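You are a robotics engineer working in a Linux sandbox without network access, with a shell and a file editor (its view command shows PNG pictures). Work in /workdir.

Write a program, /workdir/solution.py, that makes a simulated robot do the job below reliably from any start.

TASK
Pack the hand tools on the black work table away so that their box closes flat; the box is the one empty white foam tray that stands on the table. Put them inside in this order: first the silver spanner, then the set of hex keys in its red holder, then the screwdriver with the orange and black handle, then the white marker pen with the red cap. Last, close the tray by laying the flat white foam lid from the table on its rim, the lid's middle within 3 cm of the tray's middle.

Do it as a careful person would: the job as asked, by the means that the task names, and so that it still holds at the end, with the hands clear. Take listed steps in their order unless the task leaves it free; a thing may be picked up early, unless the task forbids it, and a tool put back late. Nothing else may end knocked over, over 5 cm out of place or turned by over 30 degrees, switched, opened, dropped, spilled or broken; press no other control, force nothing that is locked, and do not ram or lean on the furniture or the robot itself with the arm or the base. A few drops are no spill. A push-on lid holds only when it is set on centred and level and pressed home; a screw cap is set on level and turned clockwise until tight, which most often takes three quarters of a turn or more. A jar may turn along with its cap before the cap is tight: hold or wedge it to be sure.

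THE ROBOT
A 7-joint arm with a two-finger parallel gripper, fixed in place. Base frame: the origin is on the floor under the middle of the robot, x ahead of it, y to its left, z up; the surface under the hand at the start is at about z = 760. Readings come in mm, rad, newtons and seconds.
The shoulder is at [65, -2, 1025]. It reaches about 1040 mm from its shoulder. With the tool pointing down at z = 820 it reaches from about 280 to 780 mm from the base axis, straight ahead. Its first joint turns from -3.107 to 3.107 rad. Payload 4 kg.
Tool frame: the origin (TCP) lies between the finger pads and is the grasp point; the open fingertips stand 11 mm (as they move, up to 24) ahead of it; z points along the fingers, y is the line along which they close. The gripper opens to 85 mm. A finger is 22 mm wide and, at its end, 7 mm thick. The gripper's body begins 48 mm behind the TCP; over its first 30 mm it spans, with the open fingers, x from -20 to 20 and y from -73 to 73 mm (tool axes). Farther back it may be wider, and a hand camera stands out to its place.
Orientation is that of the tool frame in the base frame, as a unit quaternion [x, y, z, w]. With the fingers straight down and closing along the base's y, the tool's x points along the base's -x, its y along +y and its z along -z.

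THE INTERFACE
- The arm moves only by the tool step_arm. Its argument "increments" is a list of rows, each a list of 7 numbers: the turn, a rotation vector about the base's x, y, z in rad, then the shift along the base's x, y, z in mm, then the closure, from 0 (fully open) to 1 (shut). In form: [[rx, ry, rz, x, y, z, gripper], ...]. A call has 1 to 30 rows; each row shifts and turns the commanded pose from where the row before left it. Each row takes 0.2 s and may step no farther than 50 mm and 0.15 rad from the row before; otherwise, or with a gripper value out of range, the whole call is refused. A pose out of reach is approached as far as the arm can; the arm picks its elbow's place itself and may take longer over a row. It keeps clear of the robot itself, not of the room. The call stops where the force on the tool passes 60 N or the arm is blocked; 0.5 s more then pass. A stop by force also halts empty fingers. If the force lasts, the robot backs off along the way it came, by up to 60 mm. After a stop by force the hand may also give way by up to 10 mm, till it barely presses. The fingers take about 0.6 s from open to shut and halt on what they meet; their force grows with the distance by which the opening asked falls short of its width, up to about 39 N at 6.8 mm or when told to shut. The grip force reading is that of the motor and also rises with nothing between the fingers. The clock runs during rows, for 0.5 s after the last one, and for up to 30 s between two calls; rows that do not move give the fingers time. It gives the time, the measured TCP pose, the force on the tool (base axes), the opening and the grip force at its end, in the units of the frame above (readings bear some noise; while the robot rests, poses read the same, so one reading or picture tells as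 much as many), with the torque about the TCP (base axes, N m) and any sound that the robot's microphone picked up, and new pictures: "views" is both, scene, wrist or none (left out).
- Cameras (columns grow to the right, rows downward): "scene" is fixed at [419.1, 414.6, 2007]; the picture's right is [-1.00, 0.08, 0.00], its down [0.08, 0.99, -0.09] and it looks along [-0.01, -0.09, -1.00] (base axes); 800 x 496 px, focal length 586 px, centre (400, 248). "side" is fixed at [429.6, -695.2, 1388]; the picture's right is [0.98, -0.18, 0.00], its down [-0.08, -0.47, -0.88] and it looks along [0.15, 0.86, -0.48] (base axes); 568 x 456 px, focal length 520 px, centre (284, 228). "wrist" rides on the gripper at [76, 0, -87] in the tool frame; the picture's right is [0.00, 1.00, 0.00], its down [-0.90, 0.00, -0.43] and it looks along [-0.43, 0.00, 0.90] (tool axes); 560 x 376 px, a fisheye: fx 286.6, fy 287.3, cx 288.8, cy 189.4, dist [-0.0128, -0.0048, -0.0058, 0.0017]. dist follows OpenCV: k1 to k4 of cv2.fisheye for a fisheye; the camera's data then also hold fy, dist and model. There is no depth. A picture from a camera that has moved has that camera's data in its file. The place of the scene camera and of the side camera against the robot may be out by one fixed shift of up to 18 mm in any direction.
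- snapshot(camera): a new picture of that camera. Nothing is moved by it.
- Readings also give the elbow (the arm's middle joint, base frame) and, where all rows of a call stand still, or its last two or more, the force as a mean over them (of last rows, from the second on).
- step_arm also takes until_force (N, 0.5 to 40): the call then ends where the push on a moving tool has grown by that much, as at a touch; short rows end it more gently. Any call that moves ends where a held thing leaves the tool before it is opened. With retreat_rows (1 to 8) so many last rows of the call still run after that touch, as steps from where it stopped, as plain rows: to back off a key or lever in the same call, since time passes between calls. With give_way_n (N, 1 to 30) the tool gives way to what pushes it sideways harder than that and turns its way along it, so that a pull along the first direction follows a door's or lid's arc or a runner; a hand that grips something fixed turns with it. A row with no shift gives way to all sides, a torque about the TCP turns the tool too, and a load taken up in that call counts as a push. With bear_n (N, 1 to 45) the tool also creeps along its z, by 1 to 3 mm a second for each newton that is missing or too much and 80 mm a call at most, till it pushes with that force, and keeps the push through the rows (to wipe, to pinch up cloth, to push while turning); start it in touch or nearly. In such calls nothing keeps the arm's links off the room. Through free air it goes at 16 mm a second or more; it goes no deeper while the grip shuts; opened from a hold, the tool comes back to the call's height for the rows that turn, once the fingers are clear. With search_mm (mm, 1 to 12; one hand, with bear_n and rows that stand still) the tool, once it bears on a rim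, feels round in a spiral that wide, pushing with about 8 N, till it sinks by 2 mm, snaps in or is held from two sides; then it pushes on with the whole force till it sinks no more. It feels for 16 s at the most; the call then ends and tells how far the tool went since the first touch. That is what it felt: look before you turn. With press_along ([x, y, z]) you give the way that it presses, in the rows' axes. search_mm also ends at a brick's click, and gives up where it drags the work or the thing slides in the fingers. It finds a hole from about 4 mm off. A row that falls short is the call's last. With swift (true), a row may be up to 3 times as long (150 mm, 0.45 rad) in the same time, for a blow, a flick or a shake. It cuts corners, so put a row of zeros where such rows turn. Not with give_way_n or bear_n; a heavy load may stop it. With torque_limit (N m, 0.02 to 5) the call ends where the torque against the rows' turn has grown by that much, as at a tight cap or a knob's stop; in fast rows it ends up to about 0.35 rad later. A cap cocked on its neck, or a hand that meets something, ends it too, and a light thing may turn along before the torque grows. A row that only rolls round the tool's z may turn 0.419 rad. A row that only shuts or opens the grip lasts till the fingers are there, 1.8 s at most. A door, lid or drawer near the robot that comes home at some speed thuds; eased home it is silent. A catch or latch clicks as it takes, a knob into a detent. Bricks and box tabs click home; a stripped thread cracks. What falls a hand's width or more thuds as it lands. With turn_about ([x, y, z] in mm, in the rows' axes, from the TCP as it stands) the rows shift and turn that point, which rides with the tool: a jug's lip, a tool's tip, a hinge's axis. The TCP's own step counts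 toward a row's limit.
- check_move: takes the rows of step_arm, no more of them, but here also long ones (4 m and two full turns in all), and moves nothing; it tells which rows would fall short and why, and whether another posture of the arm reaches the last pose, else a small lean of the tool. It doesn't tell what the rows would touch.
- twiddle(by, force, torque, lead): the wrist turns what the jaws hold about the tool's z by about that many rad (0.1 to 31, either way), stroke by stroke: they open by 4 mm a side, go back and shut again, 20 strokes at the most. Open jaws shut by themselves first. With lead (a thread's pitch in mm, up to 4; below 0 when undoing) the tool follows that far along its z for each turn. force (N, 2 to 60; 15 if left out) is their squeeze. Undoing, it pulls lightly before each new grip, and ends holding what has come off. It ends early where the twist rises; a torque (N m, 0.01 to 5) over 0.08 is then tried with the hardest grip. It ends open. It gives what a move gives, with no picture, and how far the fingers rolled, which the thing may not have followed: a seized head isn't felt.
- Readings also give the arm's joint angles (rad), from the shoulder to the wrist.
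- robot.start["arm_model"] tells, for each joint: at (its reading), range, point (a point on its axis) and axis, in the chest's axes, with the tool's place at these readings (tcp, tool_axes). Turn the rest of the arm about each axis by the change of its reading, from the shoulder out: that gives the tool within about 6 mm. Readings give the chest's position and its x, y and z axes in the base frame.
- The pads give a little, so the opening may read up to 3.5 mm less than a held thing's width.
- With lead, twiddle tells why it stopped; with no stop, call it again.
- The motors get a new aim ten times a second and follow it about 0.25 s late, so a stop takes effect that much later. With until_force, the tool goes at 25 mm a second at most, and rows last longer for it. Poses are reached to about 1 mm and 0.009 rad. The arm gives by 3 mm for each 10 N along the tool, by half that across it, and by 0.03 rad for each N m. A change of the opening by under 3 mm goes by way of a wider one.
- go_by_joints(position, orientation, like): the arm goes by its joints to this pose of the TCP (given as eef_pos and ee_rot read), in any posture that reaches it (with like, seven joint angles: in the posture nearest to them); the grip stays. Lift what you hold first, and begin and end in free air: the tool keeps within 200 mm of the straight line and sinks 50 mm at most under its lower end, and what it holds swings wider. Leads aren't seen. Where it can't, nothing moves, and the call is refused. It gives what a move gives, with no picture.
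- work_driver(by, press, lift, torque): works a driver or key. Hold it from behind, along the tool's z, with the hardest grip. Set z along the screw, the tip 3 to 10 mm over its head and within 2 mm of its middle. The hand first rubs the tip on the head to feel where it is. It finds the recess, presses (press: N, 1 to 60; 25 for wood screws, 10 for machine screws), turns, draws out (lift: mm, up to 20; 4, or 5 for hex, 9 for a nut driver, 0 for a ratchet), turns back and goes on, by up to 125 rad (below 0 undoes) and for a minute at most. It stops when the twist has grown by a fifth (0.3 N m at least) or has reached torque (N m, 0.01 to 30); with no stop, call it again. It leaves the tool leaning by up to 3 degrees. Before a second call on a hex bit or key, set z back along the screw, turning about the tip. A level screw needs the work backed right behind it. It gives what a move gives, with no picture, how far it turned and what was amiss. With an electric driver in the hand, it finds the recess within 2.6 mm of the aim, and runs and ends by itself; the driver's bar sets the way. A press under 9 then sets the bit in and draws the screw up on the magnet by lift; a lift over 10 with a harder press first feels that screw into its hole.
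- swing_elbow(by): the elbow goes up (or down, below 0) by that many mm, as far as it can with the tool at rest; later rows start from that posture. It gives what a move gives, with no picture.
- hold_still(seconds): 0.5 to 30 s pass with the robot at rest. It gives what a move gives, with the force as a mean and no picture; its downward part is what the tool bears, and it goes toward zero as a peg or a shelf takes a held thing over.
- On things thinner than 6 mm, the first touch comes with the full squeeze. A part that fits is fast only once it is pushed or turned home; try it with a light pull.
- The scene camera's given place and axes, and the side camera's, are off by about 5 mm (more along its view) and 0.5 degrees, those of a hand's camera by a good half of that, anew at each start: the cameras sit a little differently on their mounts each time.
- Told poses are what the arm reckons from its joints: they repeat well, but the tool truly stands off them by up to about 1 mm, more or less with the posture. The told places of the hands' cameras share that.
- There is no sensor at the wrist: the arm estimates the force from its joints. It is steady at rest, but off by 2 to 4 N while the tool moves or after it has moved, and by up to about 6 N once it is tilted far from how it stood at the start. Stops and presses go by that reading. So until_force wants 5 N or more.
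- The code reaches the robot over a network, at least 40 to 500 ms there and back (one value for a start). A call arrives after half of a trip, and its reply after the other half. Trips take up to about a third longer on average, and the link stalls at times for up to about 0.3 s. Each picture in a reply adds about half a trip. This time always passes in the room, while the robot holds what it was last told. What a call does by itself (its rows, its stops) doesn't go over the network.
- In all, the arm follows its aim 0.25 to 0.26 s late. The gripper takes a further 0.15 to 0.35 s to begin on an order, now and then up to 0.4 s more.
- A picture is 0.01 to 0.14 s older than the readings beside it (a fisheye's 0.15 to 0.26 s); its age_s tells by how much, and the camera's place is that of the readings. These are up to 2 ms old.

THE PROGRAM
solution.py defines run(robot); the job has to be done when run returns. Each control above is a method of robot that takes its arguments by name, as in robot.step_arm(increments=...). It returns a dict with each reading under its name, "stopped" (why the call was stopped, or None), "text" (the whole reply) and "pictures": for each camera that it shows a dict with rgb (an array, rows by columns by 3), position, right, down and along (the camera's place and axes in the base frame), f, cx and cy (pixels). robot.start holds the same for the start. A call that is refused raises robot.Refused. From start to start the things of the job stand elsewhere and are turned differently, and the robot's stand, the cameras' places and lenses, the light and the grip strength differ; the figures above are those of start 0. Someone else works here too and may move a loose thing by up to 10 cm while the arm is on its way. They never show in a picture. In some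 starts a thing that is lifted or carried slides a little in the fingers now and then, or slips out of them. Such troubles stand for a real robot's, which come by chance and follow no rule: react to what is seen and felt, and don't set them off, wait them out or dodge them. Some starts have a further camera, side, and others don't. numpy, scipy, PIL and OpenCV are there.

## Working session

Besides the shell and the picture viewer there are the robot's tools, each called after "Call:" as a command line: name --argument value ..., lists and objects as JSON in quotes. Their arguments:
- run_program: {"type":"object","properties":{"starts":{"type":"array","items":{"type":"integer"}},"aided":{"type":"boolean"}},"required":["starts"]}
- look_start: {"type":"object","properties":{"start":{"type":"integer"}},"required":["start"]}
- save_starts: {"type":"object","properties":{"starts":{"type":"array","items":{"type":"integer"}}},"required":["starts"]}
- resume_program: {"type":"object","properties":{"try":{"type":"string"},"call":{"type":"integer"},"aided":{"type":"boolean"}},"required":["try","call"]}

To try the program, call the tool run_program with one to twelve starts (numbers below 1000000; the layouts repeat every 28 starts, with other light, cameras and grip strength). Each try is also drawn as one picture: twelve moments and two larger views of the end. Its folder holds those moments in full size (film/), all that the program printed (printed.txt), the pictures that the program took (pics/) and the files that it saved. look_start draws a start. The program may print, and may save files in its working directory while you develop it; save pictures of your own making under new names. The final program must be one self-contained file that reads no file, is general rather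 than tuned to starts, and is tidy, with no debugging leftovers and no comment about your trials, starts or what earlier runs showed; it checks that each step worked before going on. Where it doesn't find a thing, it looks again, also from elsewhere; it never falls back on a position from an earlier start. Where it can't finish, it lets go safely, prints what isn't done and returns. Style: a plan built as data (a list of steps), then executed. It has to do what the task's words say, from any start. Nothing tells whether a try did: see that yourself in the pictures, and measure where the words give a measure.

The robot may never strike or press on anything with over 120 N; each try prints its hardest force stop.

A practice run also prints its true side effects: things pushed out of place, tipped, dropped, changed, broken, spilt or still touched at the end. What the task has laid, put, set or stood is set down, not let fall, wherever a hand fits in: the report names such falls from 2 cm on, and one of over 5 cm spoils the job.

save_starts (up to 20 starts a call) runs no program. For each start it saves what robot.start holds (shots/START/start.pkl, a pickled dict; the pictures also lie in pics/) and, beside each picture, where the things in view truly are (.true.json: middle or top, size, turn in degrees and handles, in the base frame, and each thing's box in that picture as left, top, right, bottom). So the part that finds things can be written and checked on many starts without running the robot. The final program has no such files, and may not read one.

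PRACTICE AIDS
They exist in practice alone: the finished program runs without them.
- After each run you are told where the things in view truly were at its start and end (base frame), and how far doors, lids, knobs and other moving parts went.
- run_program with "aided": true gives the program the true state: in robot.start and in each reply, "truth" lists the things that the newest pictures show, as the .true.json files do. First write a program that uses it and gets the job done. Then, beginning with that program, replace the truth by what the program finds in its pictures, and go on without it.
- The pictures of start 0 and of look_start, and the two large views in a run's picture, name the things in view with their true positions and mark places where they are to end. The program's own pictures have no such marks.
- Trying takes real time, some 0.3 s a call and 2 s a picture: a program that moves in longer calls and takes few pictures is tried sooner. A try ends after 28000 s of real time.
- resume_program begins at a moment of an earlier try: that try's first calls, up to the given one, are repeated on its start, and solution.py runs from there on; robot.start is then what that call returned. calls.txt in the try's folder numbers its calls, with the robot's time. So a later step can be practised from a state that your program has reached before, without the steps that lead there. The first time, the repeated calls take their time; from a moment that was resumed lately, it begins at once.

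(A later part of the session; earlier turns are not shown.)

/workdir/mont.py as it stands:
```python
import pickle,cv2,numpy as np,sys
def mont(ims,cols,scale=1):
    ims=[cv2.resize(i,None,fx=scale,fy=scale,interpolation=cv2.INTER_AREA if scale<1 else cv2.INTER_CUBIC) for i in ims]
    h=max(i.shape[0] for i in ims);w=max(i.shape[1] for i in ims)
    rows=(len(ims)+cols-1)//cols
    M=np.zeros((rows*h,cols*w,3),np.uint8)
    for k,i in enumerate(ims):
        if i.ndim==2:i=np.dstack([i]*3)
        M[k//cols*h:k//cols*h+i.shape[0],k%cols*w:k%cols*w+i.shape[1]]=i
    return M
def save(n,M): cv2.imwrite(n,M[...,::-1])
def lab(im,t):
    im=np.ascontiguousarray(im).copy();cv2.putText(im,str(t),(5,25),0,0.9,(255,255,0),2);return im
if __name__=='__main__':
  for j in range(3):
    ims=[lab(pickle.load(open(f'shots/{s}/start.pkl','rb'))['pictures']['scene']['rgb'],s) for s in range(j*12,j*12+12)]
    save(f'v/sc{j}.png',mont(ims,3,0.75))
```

```bash
cd /workdir; cat > tr.py <<'E'
import json,pickle,glob,numpy as np
def truth(s):
    T={}
    for f in glob.glob(f'shots/{s}/pics/*.true.json'):
        for t in json.load(open(f))['things']: T[t['name']]=t
    return T
def start(s): return pickle.load(open(f'shots/{s}/start.pkl','rb'))
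if __name__=='__main__':
  names=set()
  for s in range(40):
    T=truth(s);d=start(s);names|=set(T)
    a=np.radians(T['foam lid']['yaw']);R=np.array([[np.cos(a),np.sin(a)],[-np.sin(a),np.cos(a)]])
    print(s,T['foam lid']['yaw'],' | '.join(f"{n[:4]} {(R@np.array(t.get('centre',t.get('top'))[:2])).round().astype(int).tolist()} {int((t.get('yaw',np.nan)-np.degrees(a)+90)%180-90) if 'yaw' in t else None}" for n,t in sorted(T.items()) if n not in('white tray','tray near')))
  print(names); print(truth(20)); print(truth(1))
E
python3 tr.py; python3 -c "
from mont import *;from tr import *
save('v/a.png',mont([lab(start(s)['pictures']['side']['rgb'],s) for s in range(12) if 'side' in start(s)['pictures']],3,1))
print([s for s in range(40) if 'side' not in start(s)['pictures']])
"
```

```text
0 -45.0 cros [84, 524] -73 | foam [532, 458] 0 | hex  [-69, 432] 74 | mark [250, 540] 15 | rim  [-30, 780] 1 | span [-302, 497] -89
1 -45.0 cros [66, 467] -78 | foam [555, 564] 0 | hex  [-229, 460] -83 | mark [185, 561] 28 | rim  [-4, 825] 3 | span [-131, 561] -85
2 -45.0 cros [196, 515] 63 | foam [474, 627] 0 | hex  [-126, 608] -34 | mark [56, 581] -26 | rim  [-93, 832] 2 | span [-296, 429] 55
3 -45.0 cros [37, 510] -33 | foam [584, 512] 0 | hex  [-106, 458] -84 | mark [320, 682] 73 | rim  [37, 837] -77 | span [-285, 463] -19
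4 -45.0 cros [90, 500] -90 | foam [337, 478] 0 | hex  [-94, 578] 52 | mark [298, 727] -37 | rim  [19, 780] 1 | span [-181, 402] -44
5 -45.0 cros [15, 517] 79 | foam [518, 610] 0 | hex  [-199, 465] 44 | mark [131, 392] -39 | rim  [-10, 847] -83 | span [-284, 567] 89
6 -45.0 cros [83, 507] -88 | foam [440, 525] 0 | hex  [-233, 549] 32 | mark [-12, 416] 55 | rim  [-20, 795] -1 | span [-388, 514] -58
7 -45.0 cros [25, 390] 15 | foam [467, 637] 0 | hex  [-198, 397] 1 | mark [160, 530] 14 | rim  [-26, 842] -80 | span [-339, 486] -21
8 -45.0 cros [102, 489] -87 | foam [523, 697] 0 | hex  [-284, 513] 0 | mark [215, 559] -83 | rim  [-64, 805] 1 | span [-320, 567] -2
9 -45.0 cros [33, 509] -85 | foam [383, 505] 0 | hex  [-174, 537] 85 | mark [140, 477] 85 | rim  [-80, 780] 1 | span [-414, 454] 14
10 -45.0 cros [37, 466] 83 | foam [434, 492] 0 | hex  [-41, 433] 82 | mark [146, 395] 5 | rim  [12, 831] 66 | span [-221, 526] 8
11 -45.0 cros [95, 375] 76 | foam [568, 532] 0 | hex  [2, 359] -73 | mark [202, 406] 64 | rim  [-13, 725] 3 | span [-197, 404] 25
12 -45.0 cros [117, 523] -59 | foam [401, 581] 0 | hex  [-24, 409] -71 | mark [337, 387] -12 | rim  [-30, 780] 1 | span [-178, 440] 34
13 -45.0 cros [-31, 511] 89 | foam [598, 517] 0 | hex  [-141, 493] -87 | mark [180, 545] 58 | rim  [-30, 780] 1 | span [-378, 505] -42
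14 -45.0 cros [8, 375] -54 | foam [414, 403] 0 | hex  [-286, 439] -82 | mark [164, 554] 82 | rim  [-64, 796] -90 | span [-481, 468] -29
15 -45.0 cros [40, 550] -90 | foam [531, 568] 0 | hex  [-116, 511] 22 | mark [111, 579] 74 | rim  [-37, 871] -3 | span [-205, 429] 8
16 -45.0 cros [-108, 487] 3 | foam [487, 589] 0 | hex  [-136, 385] 48 | mark [150, 361] 22 | rim  [-64, 748] -30 | span [-410, 441] 5
17 -90.0 cros [154, 425] 83 | foam [628, 528] 0 | hex  [-48, 501] -5 | mark [91, 441] 87 | rim  [-30, 730] 1 | span [-431, 372] -76
18 -45.0 cros [-57, 499] -54 | foam [416, 606] 0 | hex  [-276, 542] -82 | mark [148, 412] 46 | rim  [-36, 771] -1 | span [-306, 409] -25
19 -45.0 cros [77, 449] -58 | foam [554, 510] 0 | hex  [-225, 509] 81 | mark [261, 394] 3 | rim  [35, 845] -39 | span [-355, 412] 34
20 -45.0 cros [68, 479] -80 | foam [517, 521] 0 | hex  [-305, 434] 8 | mark [196, 541] 83 | rim  [-30, 835] 11 | span [-432, 452] -82 | spon [-400, 655] None
21 -45.0 cros [33, 508] 55 | foam [429, 611] 0 | hex  [-80, 549] -90 | mark [170, 517] -62 | rim  [-61, 796] 6 | span [-253, 485] -9
22 -45.0 cros [-4, 497] -7 | foam [388, 479] 0 | hex  [-280, 502] -58 | mark [-57, 426] 2 | rim  [-58, 791] 85 | span [-188, 470] 81 | spon [-400, 605] None
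23 -45.0 cros [-16, 445] 64 | foam [532, 481] 0 | hex  [-150, 444] -41 | mark [151, 566] 0 | rim  [-80, 780] 1 | span [-296, 461] -53
24 -45.0 cros [119, 583] -5 | foam [530, 696] 0 | hex  [-197, 605] -14 | mark [248, 425] -18 | rim  [90, 862] -63 | span [-249, 444] 7
25 -45.0 cros [84, 418] 41 | foam [637, 562] 0 | hex  [-94, 394] 17 | mark [230, 483] 88 | rim  [5, 795] 87 | span [-312, 366] -57
26 -45.0 cros [30, 453] 67 | foam [456, 573] 0 | hex  [-310, 584] -83 | mark [206, 478] 67 | rim  [-28, 796] 10 | span [-206, 437] -83
27 -45.0 cros [30, 373] -81 | foam [406, 590] 0 | hex  [-85, 506] -63 | mark [112, 425] 66 | rim  [-30, 730] 1 | span [-221, 399] 1 | spon [-400, 605] None
28 -45.0 cros [84, 524] -73 | foam [532, 458] 0 | hex  [-69, 432] 74 | mark [250, 540] 15 | rim  [-30, 780] 1 | span [-302, 497] -89
29 -45.0 cros [66, 467] -78 | foam [555, 564] 0 | hex  [-229, 460] -83 | mark [185, 561] 28 | rim  [-4, 825] 3 | span [-131, 561] -85
30 -45.0 cros [196, 515] 63 | foam [475, 626] 0 | hex  [-126, 608] -34 | mark [56, 581] -26 | rim  [-93, 831] 2 | span [-296, 429] 55
31 -45.0 cros [37, 510] -33 | foam [584, 512] 0 | hex  [-106, 458] -84 | mark [320, 682] 73 | rim  [37, 837] -77 | span [-285, 463] -19
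32 -45.0 cros [90, 500] -90 | foam [337, 478] 0 | hex  [-94, 578] 52 | mark [298, 727] -37 | rim  [19, 780] 1 | span [-181, 402] -44
33 -45.0 cros [15, 517] 79 | foam [518, 610] 0 | hex  [-199, 465] 44 | mark [131, 392] -39 | rim  [-10, 847] -83 | span [-284, 567] 89
34 -45.0 cros [83, 507] -88 | foam [440, 525] 0 | hex  [-233, 549] 32 | mark [-12, 416] 55 | rim  [-20, 795] -1 | span [-388, 514] -58
35 -45.0 cros [25, 390] 15 | foam [467, 637] 0 | hex  [-198, 397] 1 | mark [160, 530] 14 | rim  [-26, 842] -80 | span [-339, 486] -21
36 -45.0 cros [102, 489] -87 | foam [523, 697] 0 | hex  [-284, 513] 0 | mark [215, 559] -83 | rim  [-64, 805] 1 | span [-320, 567] -2
37 -45.0 cros [33, 509] -85 | foam [383, 505] 0 | hex  [-174, 537] 85 | mark [140, 477] 85 | rim  [-80, 780] 1 | span [-414, 454] 14 | spon [-450, 655] None
38 -45.0 cros [37, 466] 83 | foam [435, 491] 0 | hex  [-41, 433] 82 | mark [146, 394] 5 | rim  [12, 831] 66 | span [-221, 526] 7
39 -45.0 cros [95, 375] 76 | foam [568, 532] 0 | hex  [1, 359] -73 | mark [202, 406] 64 | rim  [-13, 725] 3 | span [-197, 404] 26
{'foam lid', 'spanner', 'marker pen', 'white tray', 'sponge', 'rim of the white tray', 'tray near', 'hex key set', 'cross screwdriver'}
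{'spanner': {'name': 'spanner', 'centre': [14.0, 625.0, 764.0], 'size': [174.0, 30.0, 9.0], 'yaw': 53.0, 'tilt': 1, 'foot_top_z': [758.0, 769.0], 'handles': [[15.0, 625.0, 764.0]], 'box': [316, 116, 363, 141]}, 'tray near': {'name': 'tray near', 'top': [569.0, 612.0, 781.0], 'size': [328.0, 203.0], 'yaw': 145.0}, 'hex key set': {'name': 'hex key set', 'centre': [91.0, 523.0, 774.0], 'size': [105.0, 36.0, 28.0], 'yaw': 143.0, 'tilt': 0, 'foot_top_z': [760.0, 788.0], 'box': [334, 143, 357, 176]}, 'cross screwdriver': {'name': 'cross screwdriver', 'centre': [387.0, 291.0, 775.0], 'size': [204.0, 34.0, 31.0], 'yaw': 55.0, 'tilt': 0, 'foot_top_z': [760.0, 791.0], 'handles': [[355.0, 245.0, 775.0]], 'box': [366, 242, 425, 276]}, 'marker pen': {'name': 'marker pen', 'centre': [521.0, 244.0, 769.0], 'size': [135.0, 20.0, 18.0], 'yaw': -142.0, 'tilt': 0, 'foot_top_z': [760.0, 778.0], 'box': [408, 281, 452, 296]}, 'foam lid': {'name': 'foam lid', 'centre': [734.0, 3.0, 773.0], 'size': [400.0, 275.0, 26.0], 'yaw': -45.0, 'tilt': 0, 'foot_top_z': [760.0, 785.0], 'box': [397, 315, 537, 487]}, 'rim of the white tray': {'name': 'rim of the white tray', 'top': [569.0, 612.0, 870.0], 'size': [400.0, 275.0], 'yaw': 146.0}, 'sponge': {'name': 'sponge', 'centre': [180.0, 746.0, 776.0], 'corners': [[234.0, 739.0, 763.0], [166.0, 798.0, 763.0], [127.0, 753.0, 763.0], [194.0, 694.0, 777.0]], 'top_z': 792.0, 'box': [385, 100, 412, 133]}}
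{'spanner': {'name': 'spanner', 'centre': [304.0, 489.0, 764.0], 'size': [174.0, 30.0, 9.0], 'yaw': -130.0, 'tilt': 1, 'foot_top_z': [758.0, 769.0], 'handles': [[303.0, 489.0, 764.0]], 'box': [376, 116, 434, 130]}, 'tray near': {'name': 'tray near', 'top': [581.0, 586.0, 781.0], 'size': [328.0, 203.0], 'yaw': 137.0}, 'hex key set': {'name': 'hex key set', 'centre': [163.0, 487.0, 774.0], 'size': [105.0, 36.0, 28.0], 'yaw': -128.0, 'tilt': 0, 'foot_top_z': [760.0, 788.0], 'box': [361, 78, 397, 96]}, 'cross screwdriver': {'name': 'cross screwdriver', 'centre': [377.0, 284.0, 775.0], 'size': [204.0, 34.0, 31.0], 'yaw': 57.0, 'tilt': 0, 'foot_top_z': [760.0, 791.0], 'handles': [[346.0, 236.0, 775.0]], 'box': [322, 169, 394, 182]}, 'marker pen': {'name': 'marker pen', 'centre': [527.0, 266.0, 769.0], 'size': [135.0, 20.0, 18.0], 'yaw': 163.0, 'tilt': 0, 'foot_top_z': [760.0, 778.0], 'box': [372, 199, 391, 245]}, 'foam lid': {'name': 'foam lid', 'centre': [791.0, 6.0, 773.0], 'size': [400.0, 275.0, 26.0], 'yaw': -45.0, 'tilt': 0, 'foot_top_z': [760.0, 785.0], 'box': [280, 271, 417, 448]}, 'rim of the white tray': {'name': 'rim of the white tray', 'top': [581.0, 586.0, 870.0], 'size': [400.0, 275.0], 'yaw': 138.0}}
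[]
```

View /workdir/v/a.png

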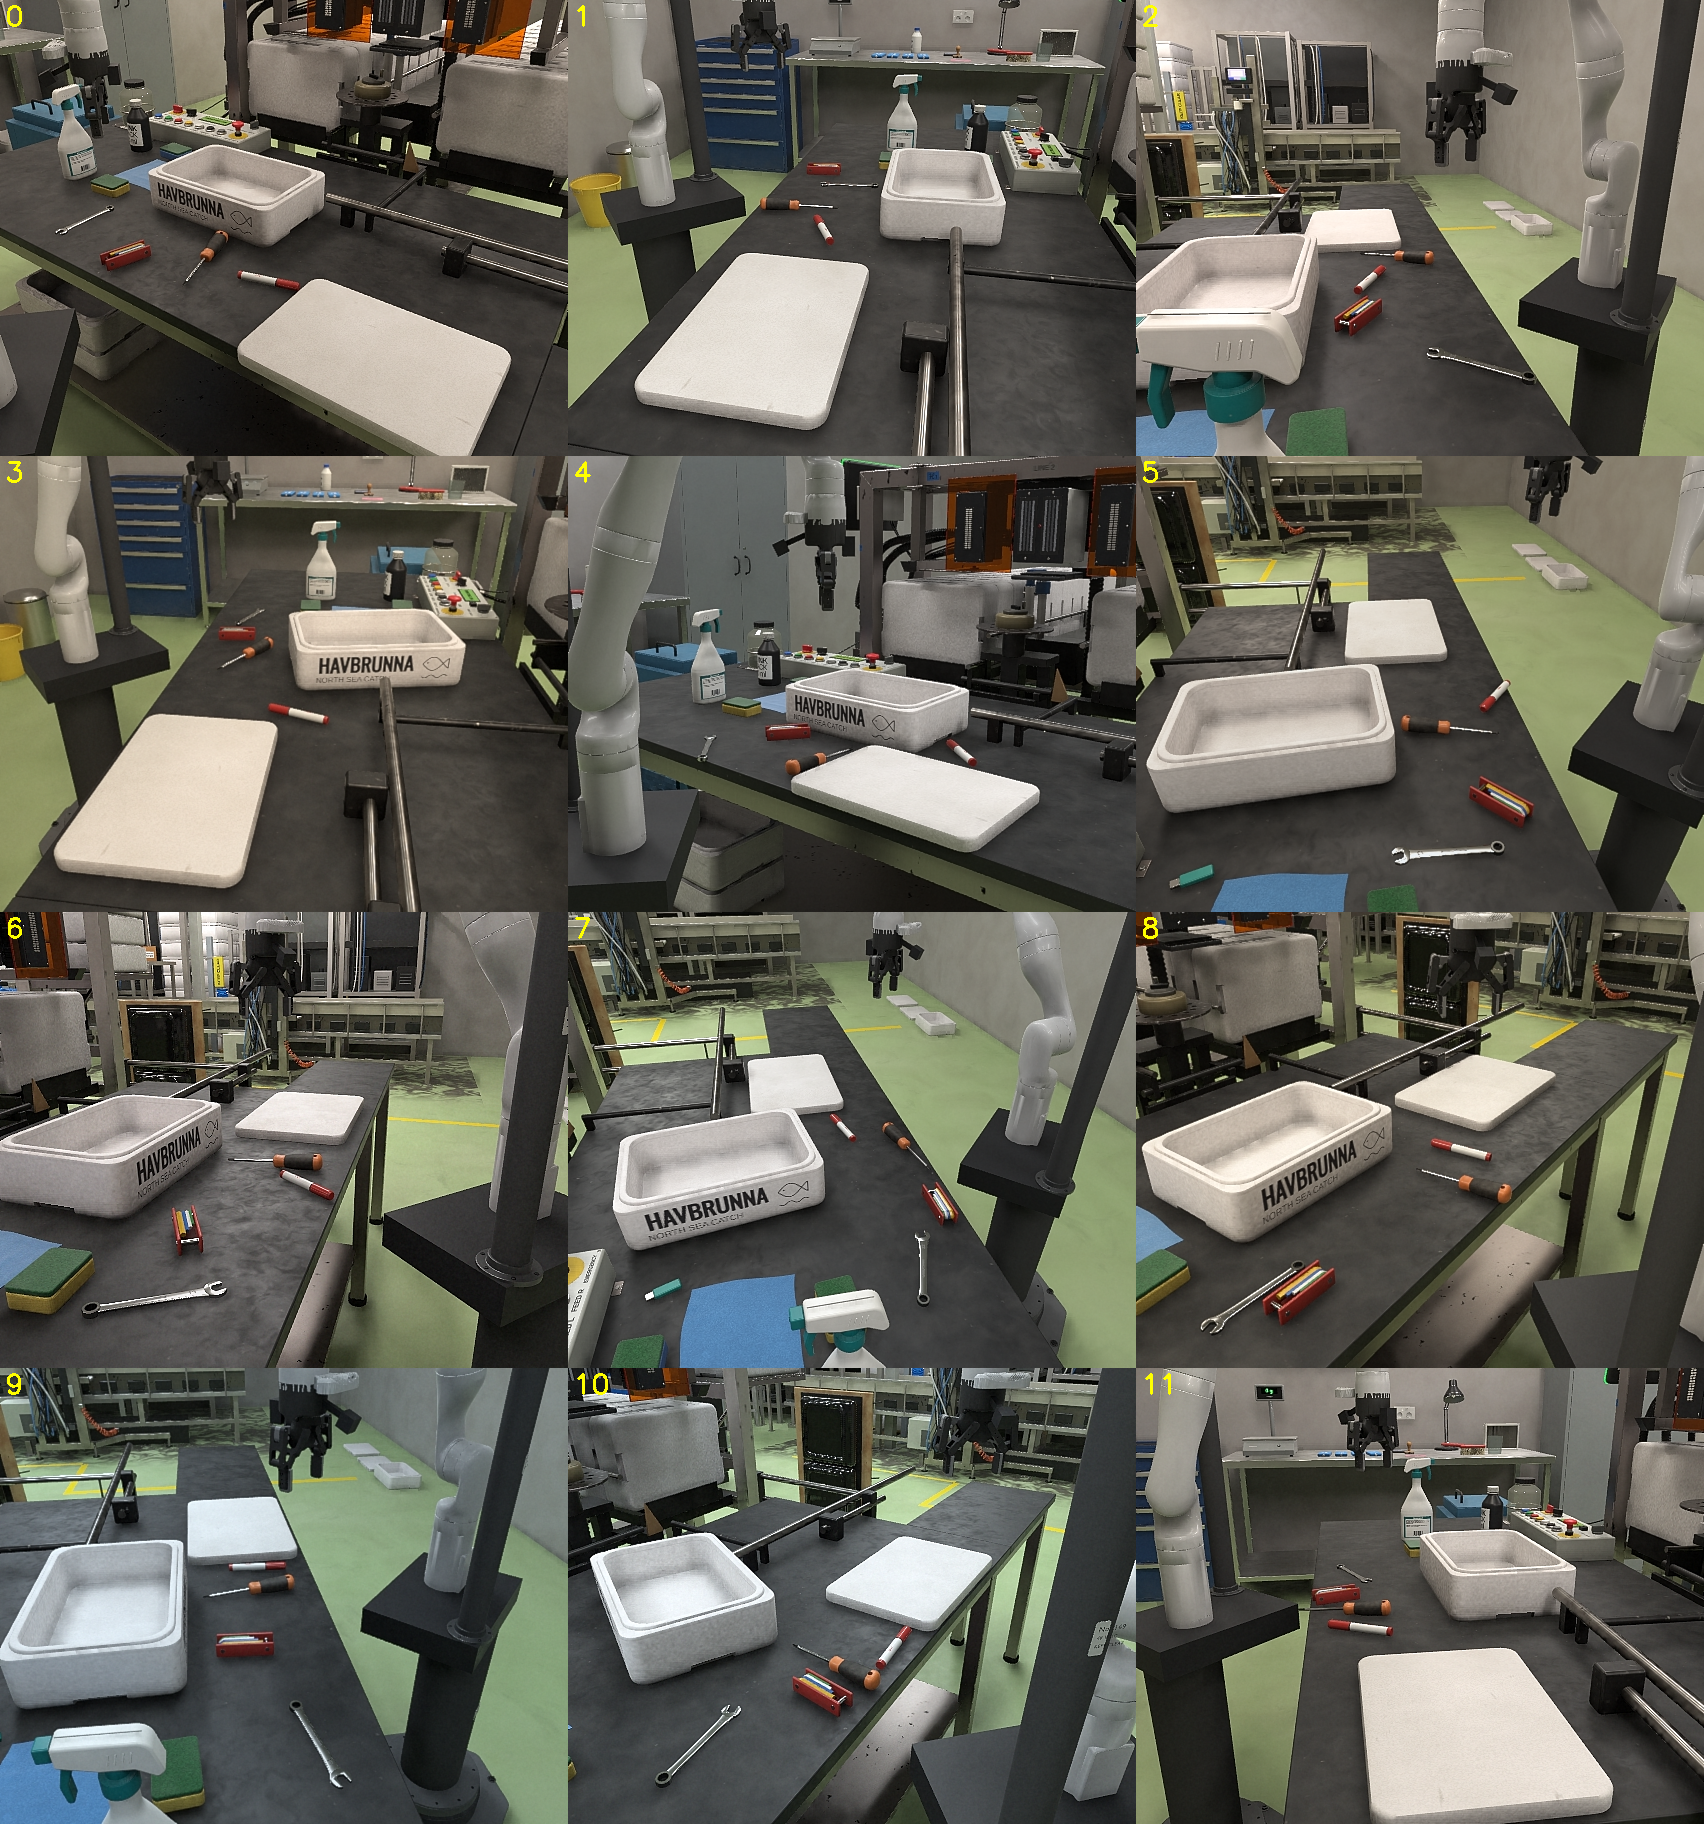

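```bash
cd /workdir; cat > geo.py <<'E'
import numpy as np,cv2
def project(p,P):
    d=np.asarray(P,float)-p['position']
    x,y,z=d@p['right'],d@p['down'],d@p['along']
    if p.get('model')=='fisheye':
        r=np.hypot(x,y)+1e-9;t=np.arctan2(r,z);k=p['dist'];t2=t*t
        td=t*(1+t2*(k[0]+t2*(k[1]+t2*(k[2]+t2*k[3]))))
        return np.stack([p['cx']+p['f']*td*x/r,p['cy']+p['fy']*td*y/r],-1)
    return np.stack([p['cx']+p['f']*x/z,p['cy']+p.get('fy',p['f'])*y/z],-1)
def ortho(p,a,u0,u1,v0,v1,z,res):
    U,V=np.meshgrid(np.arange(u0,u1,res),np.arange(v1,v0,-res))
    P=np.stack([U*np.cos(a)-V*np.sin(a),U*np.sin(a)+V*np.cos(a),U*0+z],-1)
    m=project(p,P).astype(np.float32)
    return cv2.remap(p['rgb'],m[...,0],m[...,1],cv2.INTER_CUBIC)
E
python3 -c "
from mont import *;from tr import *;from geo import *
ims=[]
for s in (3,8,17,24):
    a=np.radians(truth(s)['foam lid']['yaw'])
    o=ortho(start(s)['pictures']['scene'],a,-800,1000,-100,1200,760,2)
    for u in range(-800,1000,100):
      for v in range(-100,1200,100): cv2.circle(o,((u+800)//2,(1200-v)//2),3 if u%500==0 and v%500==0 else 1,(0,255,255),-1)
    ims.append(lab(o,s))
save('v/a.png',mont(ims,2,1))
for s in range(40):
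  d=start(s);print(s,[(c,p['rgb'].shape[:2],p['f'],p.get('model')) for c,p in d['pictures'].items()],d['ee_rot'],d['pictures']['wrist']['cx'],d['pictures']['wrist']['cy'],(d['pictures']['wrist']['position']-d['eef_pos']).round(1)) if s%3==0 else 0
"
```

```text
0 [('scene', (496, 800), 585.9, None), ('wrist', (376, 560), 286.6, 'fisheye'), ('side', (456, 568), 519.5, None)] [0.0, 1.0, 0.001, 0.001] 288.8 189.4 [-76.3   0.   87.2]
3 [('scene', (496, 800), 436.2, None), ('wrist', (376, 560), 286.6, 'fisheye'), ('side', (456, 568), 502.5, None)] [0.0, 1.0, 0.0, 0.0] 288.8 189.4 [-76.8  -0.2  88. ]
6 [('scene', (496, 800), 648.5, None), ('wrist', (376, 560), 286.6, 'fisheye'), ('side', (456, 568), 501.6, None)] [-0.002, 1.0, 0.001, 0.0] 288.8 189.4 [-76.6  -0.7  88. ]
9 [('scene', (496, 800), 497.7, None), ('wrist', (376, 560), 286.6, 'fisheye'), ('side', (456, 568), 499.3, None)] [0.0, 1.0, 0.0, 0.0] 288.8 189.4 [-76.1   0.2  87.4]
12 [('scene', (496, 800), 476.2, None), ('wrist', (376, 560), 286.6, 'fisheye'), ('side', (456, 568), 497.3, None)] [0.0, 1.0, 0.0, 0.001] 288.8 189.4 [-76.9   0.2  87.8]
15 [('scene', (496, 800), 399.6, None), ('wrist', (376, 560), 286.6, 'fisheye'), ('side', (456, 568), 482.8, None)] [0.0, 1.0, 0.0, 0.0] 288.8 189.4 [-76.4   0.   87.7]
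18 [('scene', (496, 800), 544.5, None), ('wrist', (376, 560), 286.6, 'fisheye'), ('side', (456, 568), 456.9, None)] [0.0, 1.0, 0.0, 0.0] 288.8 189.4 [-76.6  -0.4  87.9]
21 [('scene', (496, 800), 681.4, None), ('wrist', (376, 560), 286.6, 'fisheye'), ('side', (456, 568), 475.9, None)] [0.0, 1.0, 0.0, 0.0] 288.8 189.4 [-76.7  -0.2  87.8]
24 [('scene', (496, 800), 430.7, None), ('wrist', (376, 560), 286.6, 'fisheye'), ('side', (456, 568), 421.7, None)] [-0.001, 1.0, 0.001, 0.0] 288.8 189.4 [-76.5  -0.4  87.6]
27 [('scene', (496, 800), 365.1, None), ('wrist', (376, 560), 286.6, 'fisheye'), ('side', (456, 568), 491.5, None)] [0.0, 1.0, 0.0, 0.0] 288.8 189.4 [-76.6  -0.1  87.4]
30 [('scene', (496, 800), 573.4, None), ('wrist', (376, 560), 286.6, 'fisheye'), ('side', (456, 568), 429.1, None)] [0.0, 1.0, 0.001, 0.0] 288.8 189.4 [-75.8   0.   88.1]
33 [('scene', (496, 800), 445.6, None), ('wrist', (376, 560), 286.6, 'fisheye'), ('side', (456, 568), 471.7, None)] [0.0, 1.0, 0.0, 0.0] 288.8 189.4 [-76.2   0.1  87.7]
36 [('scene', (496, 800), 375.2, None), ('wrist', (376, 560), 286.6, 'fisheye'), ('side', (456, 568), 531.0, None)] [0.0, 1.0, 0.0, 0.001] 288.8 189.4 [-76.2   0.2  87.6]
39 [('scene', (496, 800), 515.3, None), ('wrist', (376, 560), 286.6, 'fisheye'), ('side', (456, 568), 508.7, None)] [0.0, 1.0, 0.0, 0.0] 288.8 189.4 [-76.1   0.1  87.6]
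```

View /workdir/v/a.png

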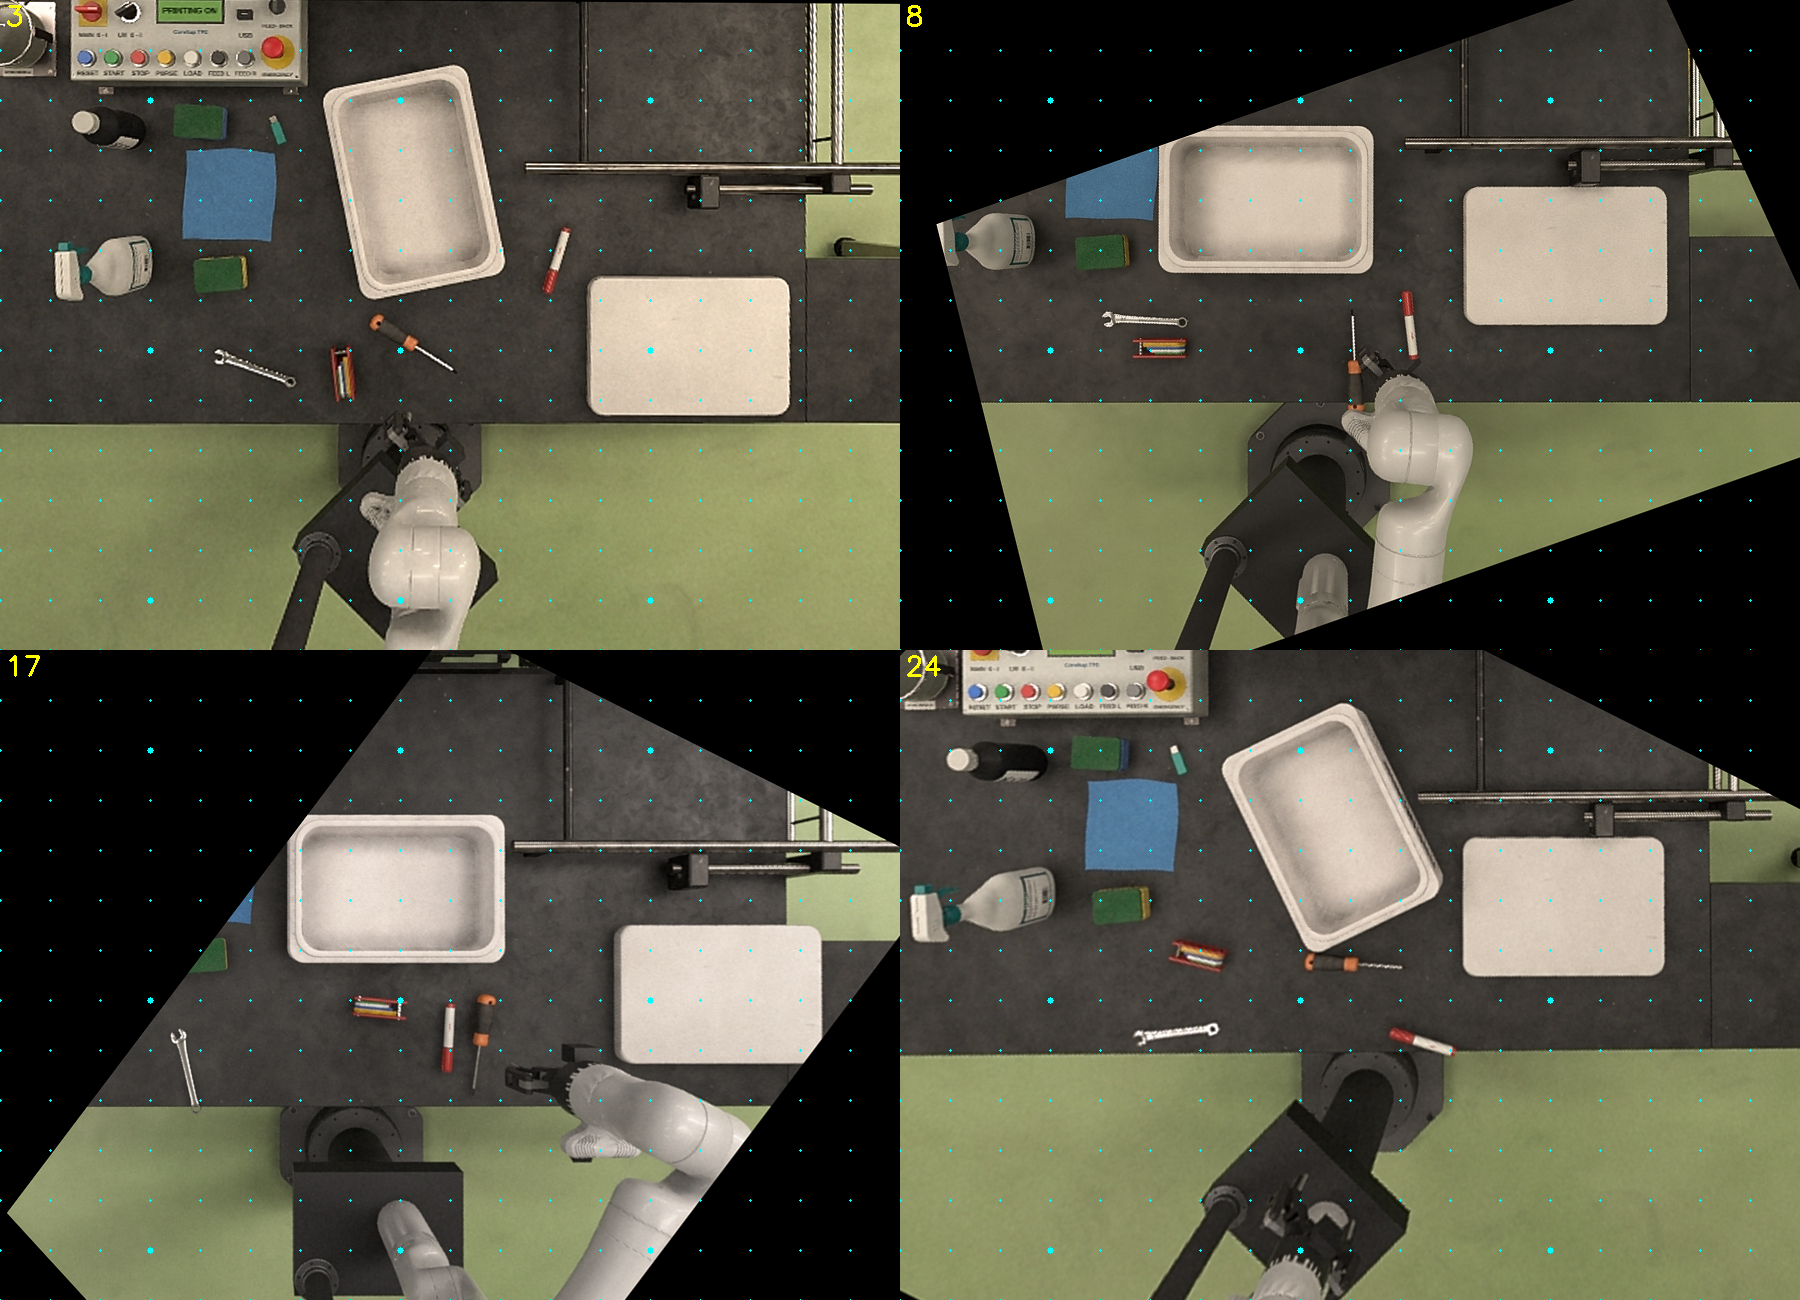

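```bash
cd /workdir; cat > base_exp.py <<'E'
import numpy as np,cv2
from scipy.spatial.transform import Rotation as Rot
Z=np.array([0,0,1.])
def unit(v): v=np.asarray(v,float);return v/np.linalg.norm(v)
def frame(z,y):
    z=unit(z);y=unit(y-np.dot(y,z)*z);return np.column_stack([np.cross(y,z),y,z])
class Arm:
    def __init__(s,robot):
        s.robot=robot;s.r=robot.start;s.g=1-s.r['gripper_width']/85;s.g=min(max(s.g,0),1);s.T={};s.take(s.r,'start')
    def take(s,r,tag=''):
        s.r=r;s.p=np.array(r['eef_pos']);s.R=Rot.from_quat(r['ee_rot']).as_matrix()
        for t in (r.get('truth') or []): s.T[t['name']]=t
        print(tag,r['time'],r['eef_pos'],'F',r['wrist_force'],'T',r['torque'],'w',r['gripper_width'],r['grip_force'],r['stopped'],r['joint angles'])
        return r
    def go(s,p=None,R=None,g=None,step=45,tag='',wait=0,**k):
        p=s.p if p is None else np.asarray(p,float);R=s.R if R is None else R
        if g is not None:s.g=g
        w=Rot.from_matrix(R@s.R.T).as_rotvec();d=p-s.p
        n=int(max(1,np.ceil(np.linalg.norm(d)/step),np.ceil(np.linalg.norm(w)/.14)))
        rows=[[*map(float,w/n),*map(float,d/n),float(s.g)]]*n+[[0]*6+[float(s.g)]]*wait
        while rows:
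            r=s.take(s.robot.step_arm(increments=rows[:30],**k),tag+' '+str(p.round(1)));rows=rows[30:]
            if r['stopped']:break
        return r
    def snap(s,*cams):
        for c in cams:
            r=s.robot.snapshot(camera=c)
            for t in (r.get('truth') or []): s.T[t['name']]=t
        print('  lid',s.T.get('foam lid'))
E
cat base_exp.py > solution.py; cat >> solution.py <<'E'
def run(robot):
    print(type(robot.start['truth']))
    a=Arm(robot)
    u=unit([1,-1,0]);v=unit([1,1,0])
    L=np.array(a.T['foam lid']['centre']);ve=340
    Rd=frame(-Z,-u)
    p=L-v*60;p[2]=1000
    a.go(p,Rd,tag='above');a.snap('wrist')
    print(robot.check_move(increments=[[0,0,0,100,100,0,0],[0,0,0,200,200,0,0]]))
    p[2]=820;a.go(p,Rd)
    r=a.go(p-Z*40,Rd,step=3,until_force=6,tag='touch');print(r['text'])
    a.go(wait=2,tag='still')
    a.go(a.p-v*(L@v-137.5-ve+75),step=10,tag='drag');a.snap('scene','wrist')
    a.go(a.p+Z*150,Rd)
    L=np.array(a.T['foam lid']['centre'])
    Rh=frame(v,Z)
    g=L-v*(137.5-14)
    pre=g-v*80
    a.go(pre+Z*200,Rd,g=0.3)
    r=a.take(robot.go_by_joints(position=list(pre+Z*150),orientation=list(Rot.from_matrix(Rh).as_quat())),'joints');print(r['text'])
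    a.go(pre,Rh);a.snap('wrist','side')
    a.go(g,Rh,step=15);a.go(g=1,tag='close');a.snap('wrist','side')
    a.go(a.p+Z*160,step=15,wait=3,tag='lift');a.snap('wrist','side')
    C=np.array(a.T['rim of the white tray']['top'])
    t=C-v*(137.5-14+45)+Z*50
    a.go(t,Rh,step=25,tag='carry');a.snap('wrist','side')
    a.go(t-Z*45,Rh,step=3,until_force=6,tag='down');a.snap('wrist','side')
    a.go(g=0.4,tag='open');a.go(a.p-v*60,step=15);a.snap('wrist','side')
    a.go(g=1)
    L=np.array(a.T['foam lid']['centre'])
    q=C-v*(137.5+24);q[2]=L[2]
    a.go(q,Rh,step=5,until_force=10,tag='push');a.go(a.p-v*50+Z*30);a.snap('wrist','side','scene')
E
```

```text
(no output)
```

Call:
run_program --starts '[0]' --aided true

```text
start 0: the program ran to its end; ended at 74 s after 42 calls; force stops 0; side effects: lid broken; picture: runs/003_start0/film.png
truly, at the start (base frame, mm): spanner middle [138.0, 565.0, 764.0], turned -134.0 degrees; tray near top [530.0, 573.0, 781.0], turned -45.0 degrees; hex key set middle [257.0, 354.0, 774.0], turned -151.0 degrees; cross screwdriver middle [430.0, 311.0, 775.0], turned -118.0 degrees; marker pen middle [558.0, 205.0, 769.0], turned -30.0 degrees; foam lid middle [700.0, -52.0, 773.0], turned -45.0 degrees; rim of the white tray top [530.0, 573.0, 870.0], turned -44.0 degrees; white tray middle [530.0, 573.0, 815.0], turned -45.0 degrees
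truly, at the end (base frame, mm): spanner middle [138.0, 565.0, 764.0], turned -134.0 degrees; hex key set middle [257.0, 354.0, 774.0], turned -151.0 degrees; cross screwdriver middle [430.0, 311.0, 775.0], turned -118.0 degrees; marker pen middle [558.0, 205.0, 769.0], turned -30.0 degrees; foam lid middle [545.0, 559.0, 880.0], turned -47.0 degrees; rim of the white tray top [530.0, 573.0, 870.0], turned -44.0 degrees; white tray middle [530.0, 573.0, 815.0], turned -45.0 degrees; sponge middle [180.0, 746.0, 776.0]
58.0, 785.0]}
lift [ 607.1 -146.   931.8] 41.3 [612.2, -139.5, 932.8] F [0.8, 1.2, -0.4] T [-0.38, 0.26, 0.2] w 20.0 38.8 None [-1.295, 1.293, -0.806, 1.658, -1.028, 0.955, -2.145]
  lid {'name': 'foam lid', 'centre': [705.0, -46.0, 933.0], 'size': [400.0, 275.0, 26.0], 'yaw': -45.0, 'tilt': 0, 'foot_top_z': [920.0, 947.0]}
carry [410.9 453.9 920. ] 45.5 [492.0, 215.6, 924.9] F [2.6, -1.5, -0.9] T [-0.17, 0.17, 0.64] w 20.0 38.7 None [-0.822, 1.747, -1.093, 2.531, -2.574, 0.998, -0.138]
  lid {'name': 'foam lid', 'centre': [586.0, 308.0, 925.0], 'size': [400.0, 275.0, 26.0], 'yaw': -45.0, 'tilt': 0, 'foot_top_z': [911.0, 939.0]}
down [410.9 453.9 875. ] 52.5 [466.9, 296.7, 907.4] F [2.0, -1.0, -1.0] T [-0.24, 0.19, 0.65] w 20.0 39.0 None [-0.572, 2.182, -1.335, 2.529, -2.754, 1.168, 0.401]
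down [410.9 453.9 875. ] 59.1 [440.5, 381.3, 889.4] F [1.6, -0.8, -1.6] T [-0.22, -0.09, 0.46] w 20.0 38.9 None [-0.117, 1.946, -1.136, 2.431, -2.571, 1.604, 0.024]
down [410.9 453.9 875. ] 63.9 [422.9, 433.8, 879.5] F [0.3, -1.2, 3.2] T [-0.27, 0.31, 0.75] w 19.6 38.6 stopped in row 21: the force on the tool changed by as much as was asked; the commanded pose now lies on the row's line, as far along as the tool got [0.061, 1.995, -1.197, 2.328, -2.567, 1.67, 0.044]
  lid {'name': 'foam lid', 'centre': [516.0, 527.0, 881.0], 'size': [400.0, 275.0, 26.0], 'yaw': -45.0, 'tilt': 1, 'foot_top_z': [866.0, 896.0]}
open [422.9 433.8 879.5] 65.4 [423.0, 433.9, 877.9] F [2.0, -1.9, 0.7] T [-0.35, 0.22, 0.79] w 51.7 0.1 None [0.061, 1.993, -1.203, 2.332, -2.585, 1.674, 0.045]
 [380.6 391.5 877.9] 67.0 [381.3, 390.7, 878.1] F [1.8, -0.5, 1.1] T [-0.38, 0.35, 0.58] w 51.7 0.1 None [0.072, 2.059, -1.096, 2.491, -2.445, 1.847, 0.136]
  lid {'name': 'foam lid', 'centre': [516.0, 527.0, 880.0], 'size': [400.0, 275.0, 26.0], 'yaw': -45.0, 'tilt': 0, 'foot_top_z': [867.0, 893.0]}
 [381.3 390.7 878.1] 68.6 [381.4, 390.8, 877.9] F [1.4, -1.0, 0.9] T [-0.26, 0.25, 0.62] w 0.0 31.0 None [0.073, 2.061, -1.096, 2.491, -2.445, 1.848, 0.136]
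push [415.8 458.8 880. ] 72.4 [416.2, 459.9, 880.2] F [3.9, -0.7, 0.3] T [-0.32, 0.07, 0.69] w 0.0 31.4 None [0.143, 1.997, -1.257, 2.283, -2.611, 1.693, 0.058]
 [380.8 424.5 910.2] 73.3 [380.9, 424.0, 909.7] F [1.2, -1.9, 1.0] T [-0.48, 0.43, 0.56] w 0.0 31.4 None [0.195, 1.995, -1.267, 2.464, -2.595, 1.894, 0.159]
  lid {'name': 'foam lid', 'centre': [545.0, 559.0, 880.0], 'size': [400.0, 275.0, 26.0], 'yaw': -47.0, 'tilt': 0, 'foot_top_z': [867.0, 893.0]}
```

```bash
cd /workdir; ls runs runs/003_start0 runs/003_start0/pics; head -c 6000 runs/003_start0/printed.txt; head -20 runs/003_start0/calls.txt | cut -c1-200
```

```text
runs:
003_start0

runs/003_start0:
calls.txt
film
film.png
pics
printed.txt
solution.py

runs/003_start0/pics:
000_scene.json
000_scene.png
000_side.json
000_side.png
000_wrist.json
000_wrist.png
002_wrist.json
002_wrist.png
012_scene.json
012_scene.png
013_wrist.json
013_wrist.png
019_wrist.json
019_wrist.png
020_side.json
020_side.png
023_wrist.json
023_wrist.png
024_side.json
024_side.png
027_wrist.json
027_wrist.png
028_side.json
028_side.png
031_wrist.json
031_wrist.png
032_side.json
032_side.png
038_wrist.json
038_wrist.png
039_side.json
039_side.png
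043_wrist.json
043_wrist.png
044_side.json
044_side.png
049_wrist.json
049_wrist.png
050_side.json
050_side.png
051_scene.json
051_scene.png
<class 'list'>
start 0.0 [244.5, 389.6, 1065.5] F [0.0, 0.0, 0.0] T [0.0, 0.0, 0.0] w 85.1 0.0 None [1.094, 0.291, -0.042, 1.449, 0.012, 1.4, 2.005]
above [ 657.6  -94.4 1000. ] 4.6 [596.2, -23.8, 1008.6] F [-1.0, -1.9, 0.5] T [0.16, -0.12, 0.14] w 85.1 0.1 None [-0.532, 1.239, -1.967, 1.173, 1.395, 2.047, 3.054]
  lid {'name': 'foam lid', 'centre': [700.0, -52.0, 773.0], 'size': [400.0, 275.0, 26.0], 'yaw': -45.0, 'tilt': 0, 'foot_top_z': [760.0, 785.0]}
{'stopped': None, 'text': 'would fall short: row 1, 2 (row 1: joint 6, 7 at its end (1 is at the shoulder); short by 118.0 mm and 0.017 rad; no clear posture reaches the last pose from here)', 'would fall short': 'row 1, 2 (row 1: joint 6, 7 at its end (1 is at the shoulder); short by 118.0 mm and 0.017 rad; no clear posture reaches the last pose from here)', 'truth': [{'name': 'spanner', 'centre': [138.0, 565.0, 764.0], 'size': [174.0, 30.0, 9.0], 'yaw': -134.0, 'tilt': 1, 'foot_top_z': [758.0, 769.0], 'handles': [[137.0, 565.0, 764.0]]}, {'name': 'tray near', 'top': [530.0, 573.0, 781.0], 'size': [328.0, 203.0], 'yaw': -45.0}, {'name': 'hex key set', 'centre': [257.0, 354.0, 774.0], 'size': [105.0, 36.0, 28.0], 'yaw': -151.0, 'tilt': 0, 'foot_top_z': [760.0, 788.0]}, {'name': 'cross screwdriver', 'centre': [430.0, 311.0, 775.0], 'size': [204.0, 34.0, 31.0], 'yaw': -118.0, 'tilt': 0, 'foot_top_z': [760.0, 791.0], 'handles': [[457.0, 361.0, 775.0]]}, {'name': 'marker pen', 'centre': [558.0, 205.0, 769.0], 'size': [135.0, 20.0, 18.0], 'yaw': -30.0, 'tilt': 0, 'foot_top_z': [760.0, 778.0]}, {'name': 'foam lid', 'centre': [700.0, -52.0, 773.0], 'size': [400.0, 275.0, 26.0], 'yaw': -45.0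, 'tilt': 0, 'foot_top_z': [760.0, 785.0]}, {'name': 'rim of the white tray', 'top': [530.0, 573.0, 870.0], 'size': [400.0, 275.0], 'yaw': -44.0}], 'pictures': {}}
 [657.6 -94.4 820. ] 5.5 [598.1, -26.5, 998.1] F [-0.6, 0.1, -0.7] T [-0.04, -0.2, 0.15] w 85.1 0.0 None [-0.534, 1.267, -1.979, 1.189, 1.422, 2.049, 3.063]
touch [657.6 -94.4 780. ] 7.9 [603.0, -32.8, 974.9] F [0.6, -0.6, -0.8] T [0.02, 0.11, 0.26] w 85.1 0.0 None [-0.548, 1.321, -1.995, 1.229, 1.471, 2.039, 3.058]
touch [657.6 -94.4 780. ] 9.9 [605.8, -37.2, 956.9] F [-1.0, -0.2, 0.5] T [-0.13, 0.0, 0.28] w 85.1 0.1 None [-0.552, 1.368, -2.016, 1.25, 1.517, 2.044, 3.06]
touch [657.6 -94.4 780. ] 11.6 [607.7, -40.4, 942.8] F [0.6, 0.6, 1.1] T [-0.09, 0.23, 0.12] w 85.1 0.0 None [-0.559, 1.401, -2.025, 1.279, 1.55, 2.037, 3.056]
time: 11.6
eef_pos: [607.7, -40.4, 942.8]
ee_rot: [-0.33, 0.944, -0.005, 0.01]
wrist_force: [0.6, 0.6, 1.1]
torque: [-0.09, 0.23, 0.12]
gripper_width: 85.1
grip_force: 0.0
joint angles: [-0.559, 1.401, -2.025, 1.279, 1.55, 2.037, 3.056]
elbow: [403.1, -232.0, 1101.1]
out of reach, approached as far as the arm can: row 6 (row 6: joint 6, 7 at its end (1 is at the shoulder); short by 4.0 mm and 0.017 rad)
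joints allow a turn about the tool's z of: [6.109, 0.0]
chest position: [0.1, 0.0, 1024.7]
chest axes: [[1.0, 0.0, 0.0], [0.0, 1.0, 0.0], [0.0, 0.0, 1.0]]
still [607.7 -40.4 942.8] 12.8 [607.7, -40.4, 943.0] F [0.6, 0.7, 0.8] T [-0.15, 0.18, 0.12] w 85.1 0.1 None [-0.559, 1.401, -2.025, 1.278, 1.55, 2.037, 3.056]
drag [568.3 -79.8 943. ] 14.6 [568.7, -80.3, 943.3] F [-1.1, -0.2, 0.8] T [0.02, -0.01, 0.0] w 85.1 0.1 None [-0.733, 1.323, -1.913, 1.417, 1.382, 1.923, 3.056]
  lid {'name': 'foam lid', 'centre': [700.0, -52.0, 773.0], 'size': [400.0, 275.0, 26.0], 'yaw': -45.0, 'tilt': 0, 'foot_top_z': [760.0, 785.0]}
 [ 568.7  -80.3 1093.3] 15.7 [566.9, -78.4, 967.3] F [-0.9, -1.1, 1.3] T [0.02, -0.13, -0.02] w 85.1 0.1 None [-0.689, 1.351, -2.039, 1.379, 1.438, 2.049, 3.061]
 [ 556.1 -195.9  973. ] 16.9 [565.7, -81.4, 967.2] F [0.7, -0.5, 1.6] T [0.12, 0.14, 0.03] w 60.1 0.1 None [-0.696, 1.351, -2.039, 1.382, 1.438, 2.049, 3.065]
joints 32.8 [556.1, -196.0, 923.5] F [0.8, -1.2, -0.2] T [-0.28, 0.19, 0.59] w 60.1 0.1 None [-1.401, 1.276, -0.714, 1.616, -0.935, 1.122, -2.187]
time: 32.8
eef_pos: [556.1, -196.0, 923.5]
ee_rot: [0.271, 0.654, 0.653, 0.27]
wrist_force: [0.8, -1.2, -0.2]
torque: [-0.28, 0.19, 0.59]
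gripper_width: 60.1
grip_force: 0.1
joint angles: [-1.401, 1.276, -0.714, 1.616, -0.935, 1.122, -2.187]
elbow: [121.1, -397.1, 1151.0]
chest position: [0.1, 0.0, 1024.7]
chest axes: [[1.0, 0.0, 0.0], [0.0, 1.0, 0.0], [0.0, 0.0, 1.0]]
 [ 556.1 -195.9  773. ] 34.1 [556.7, -195.5, 772.5] F [1.5, 0.1, 1.0] T [-0.44, 0.46, 0.66] w 60.1 0.0 None [-1.344, 1.585, -0.614, 1.414, -0.853, 1.155, -2.053]
  lid {'name': 'foam lid', 'centre': [700.0, -52.0, 773.0], 'size': [400.0, 275.0, 26.0], 'yaw': -45.0, 'tilt': 0, 'foot_top_z': [760.0, 785.0]}
 [ 612.7 -139.3  773. ] 36.1 [610.2, -141.2, 772.7] F [-5.6, -3.0, -0.2] T [-0.4, 0.35, 0.48] w 60.7 1.0 None [-1.241, 1.611, -0.689, 1.456, -0.932, 1.007, -2.005]
close [ 610.2 -141.2  772.7] 37.7 [607.1, -146.0, 771.8] F [-10.6, -9.6, -1.2] T [-0.2, 0.52, 0.71] w 22.4 38.5 None [-1.248, 1.607, -0.684, 1.452, -0.927, 1.012, -2.005]
  lid {'name': 'foam lid', 'centre': [700.0, -53.0, 771.0], 'size': [400.0, 275.0, 26.0], 'yaw': -45.0, 'tilt': 0, 'foot_top_z': [758.0, 785.0]}
lift [ 607.1 -146.   931.8] 41.3 [612.2, -139.5, 932.8] F [0.8, 1.2, -0.4] T [-0.38, 0.26, 0.2] w 20.0 38.8 None [-1.295, 1.293, -0.806, 1.658, -1.028, 0.955, -2.145]
  lid {'name': 'foam lid', 'centre': [705.0, -46.0, 933.0], 'size': [400.0, 275.0, 26.0], 'yaw': -45.0, 'tilt': 0, 'foot_top_z': [920.0, 947.0]}
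carry [410.9 453.9 920. ] 45.5 [492.0, 215.6, 924.9] F [2.6, -1.5, -0.9] T [-0.17, 0.17, 0.64] w 20.0 38.7 None [-0.822, 1.747, -1.093, 2.531, -2.574, 0.998, -0.138]
  lid {'name': 'foam lid', 'centre': [586.0, 308.0, 925.0], 'size': [400.0, 275.0, 26.0], 'yaw': -45.0, 'tilt': 0, 'foot_top_z': [911.0, 939.0]}
down [410.9 453.9 875. ] 52.5 [466.9, 296.7, 907.4] F [2.0, -1.0, -1.0] T [-0.24, 0.19, 0.65] w 20.0 39.0 None [-0.572, 2.182, -1.335, 2.529, -2.754, 1.168, 0.401]
down [410.9 453.9 875. ] 59.1 [440.5, 381.3, 889.4] F [1.6, -0.8, -1.6] T [-0.22, -0.09, 0.46] 1 4.6 s step_arm
2 4.7 s snapshot
3 4.8 s check_move
4 5.5 s step_arm
5 7.9 s step_arm
6 9.9 s step_arm
7 11.6 s step_arm
8 12.8 s step_arm
9 14.6 s step_arm
10 14.7 s snapshot
11 14.8 s snapshot
12 15.7 s step_arm
13 16.9 s step_arm
14 32.8 s go_by_joints
15 34.1 s step_arm
16 34.2 s snapshot
17 34.3 s snapshot
18 36.1 s step_arm
19 37.7 s step_arm
20 37.8 s snapshot
```

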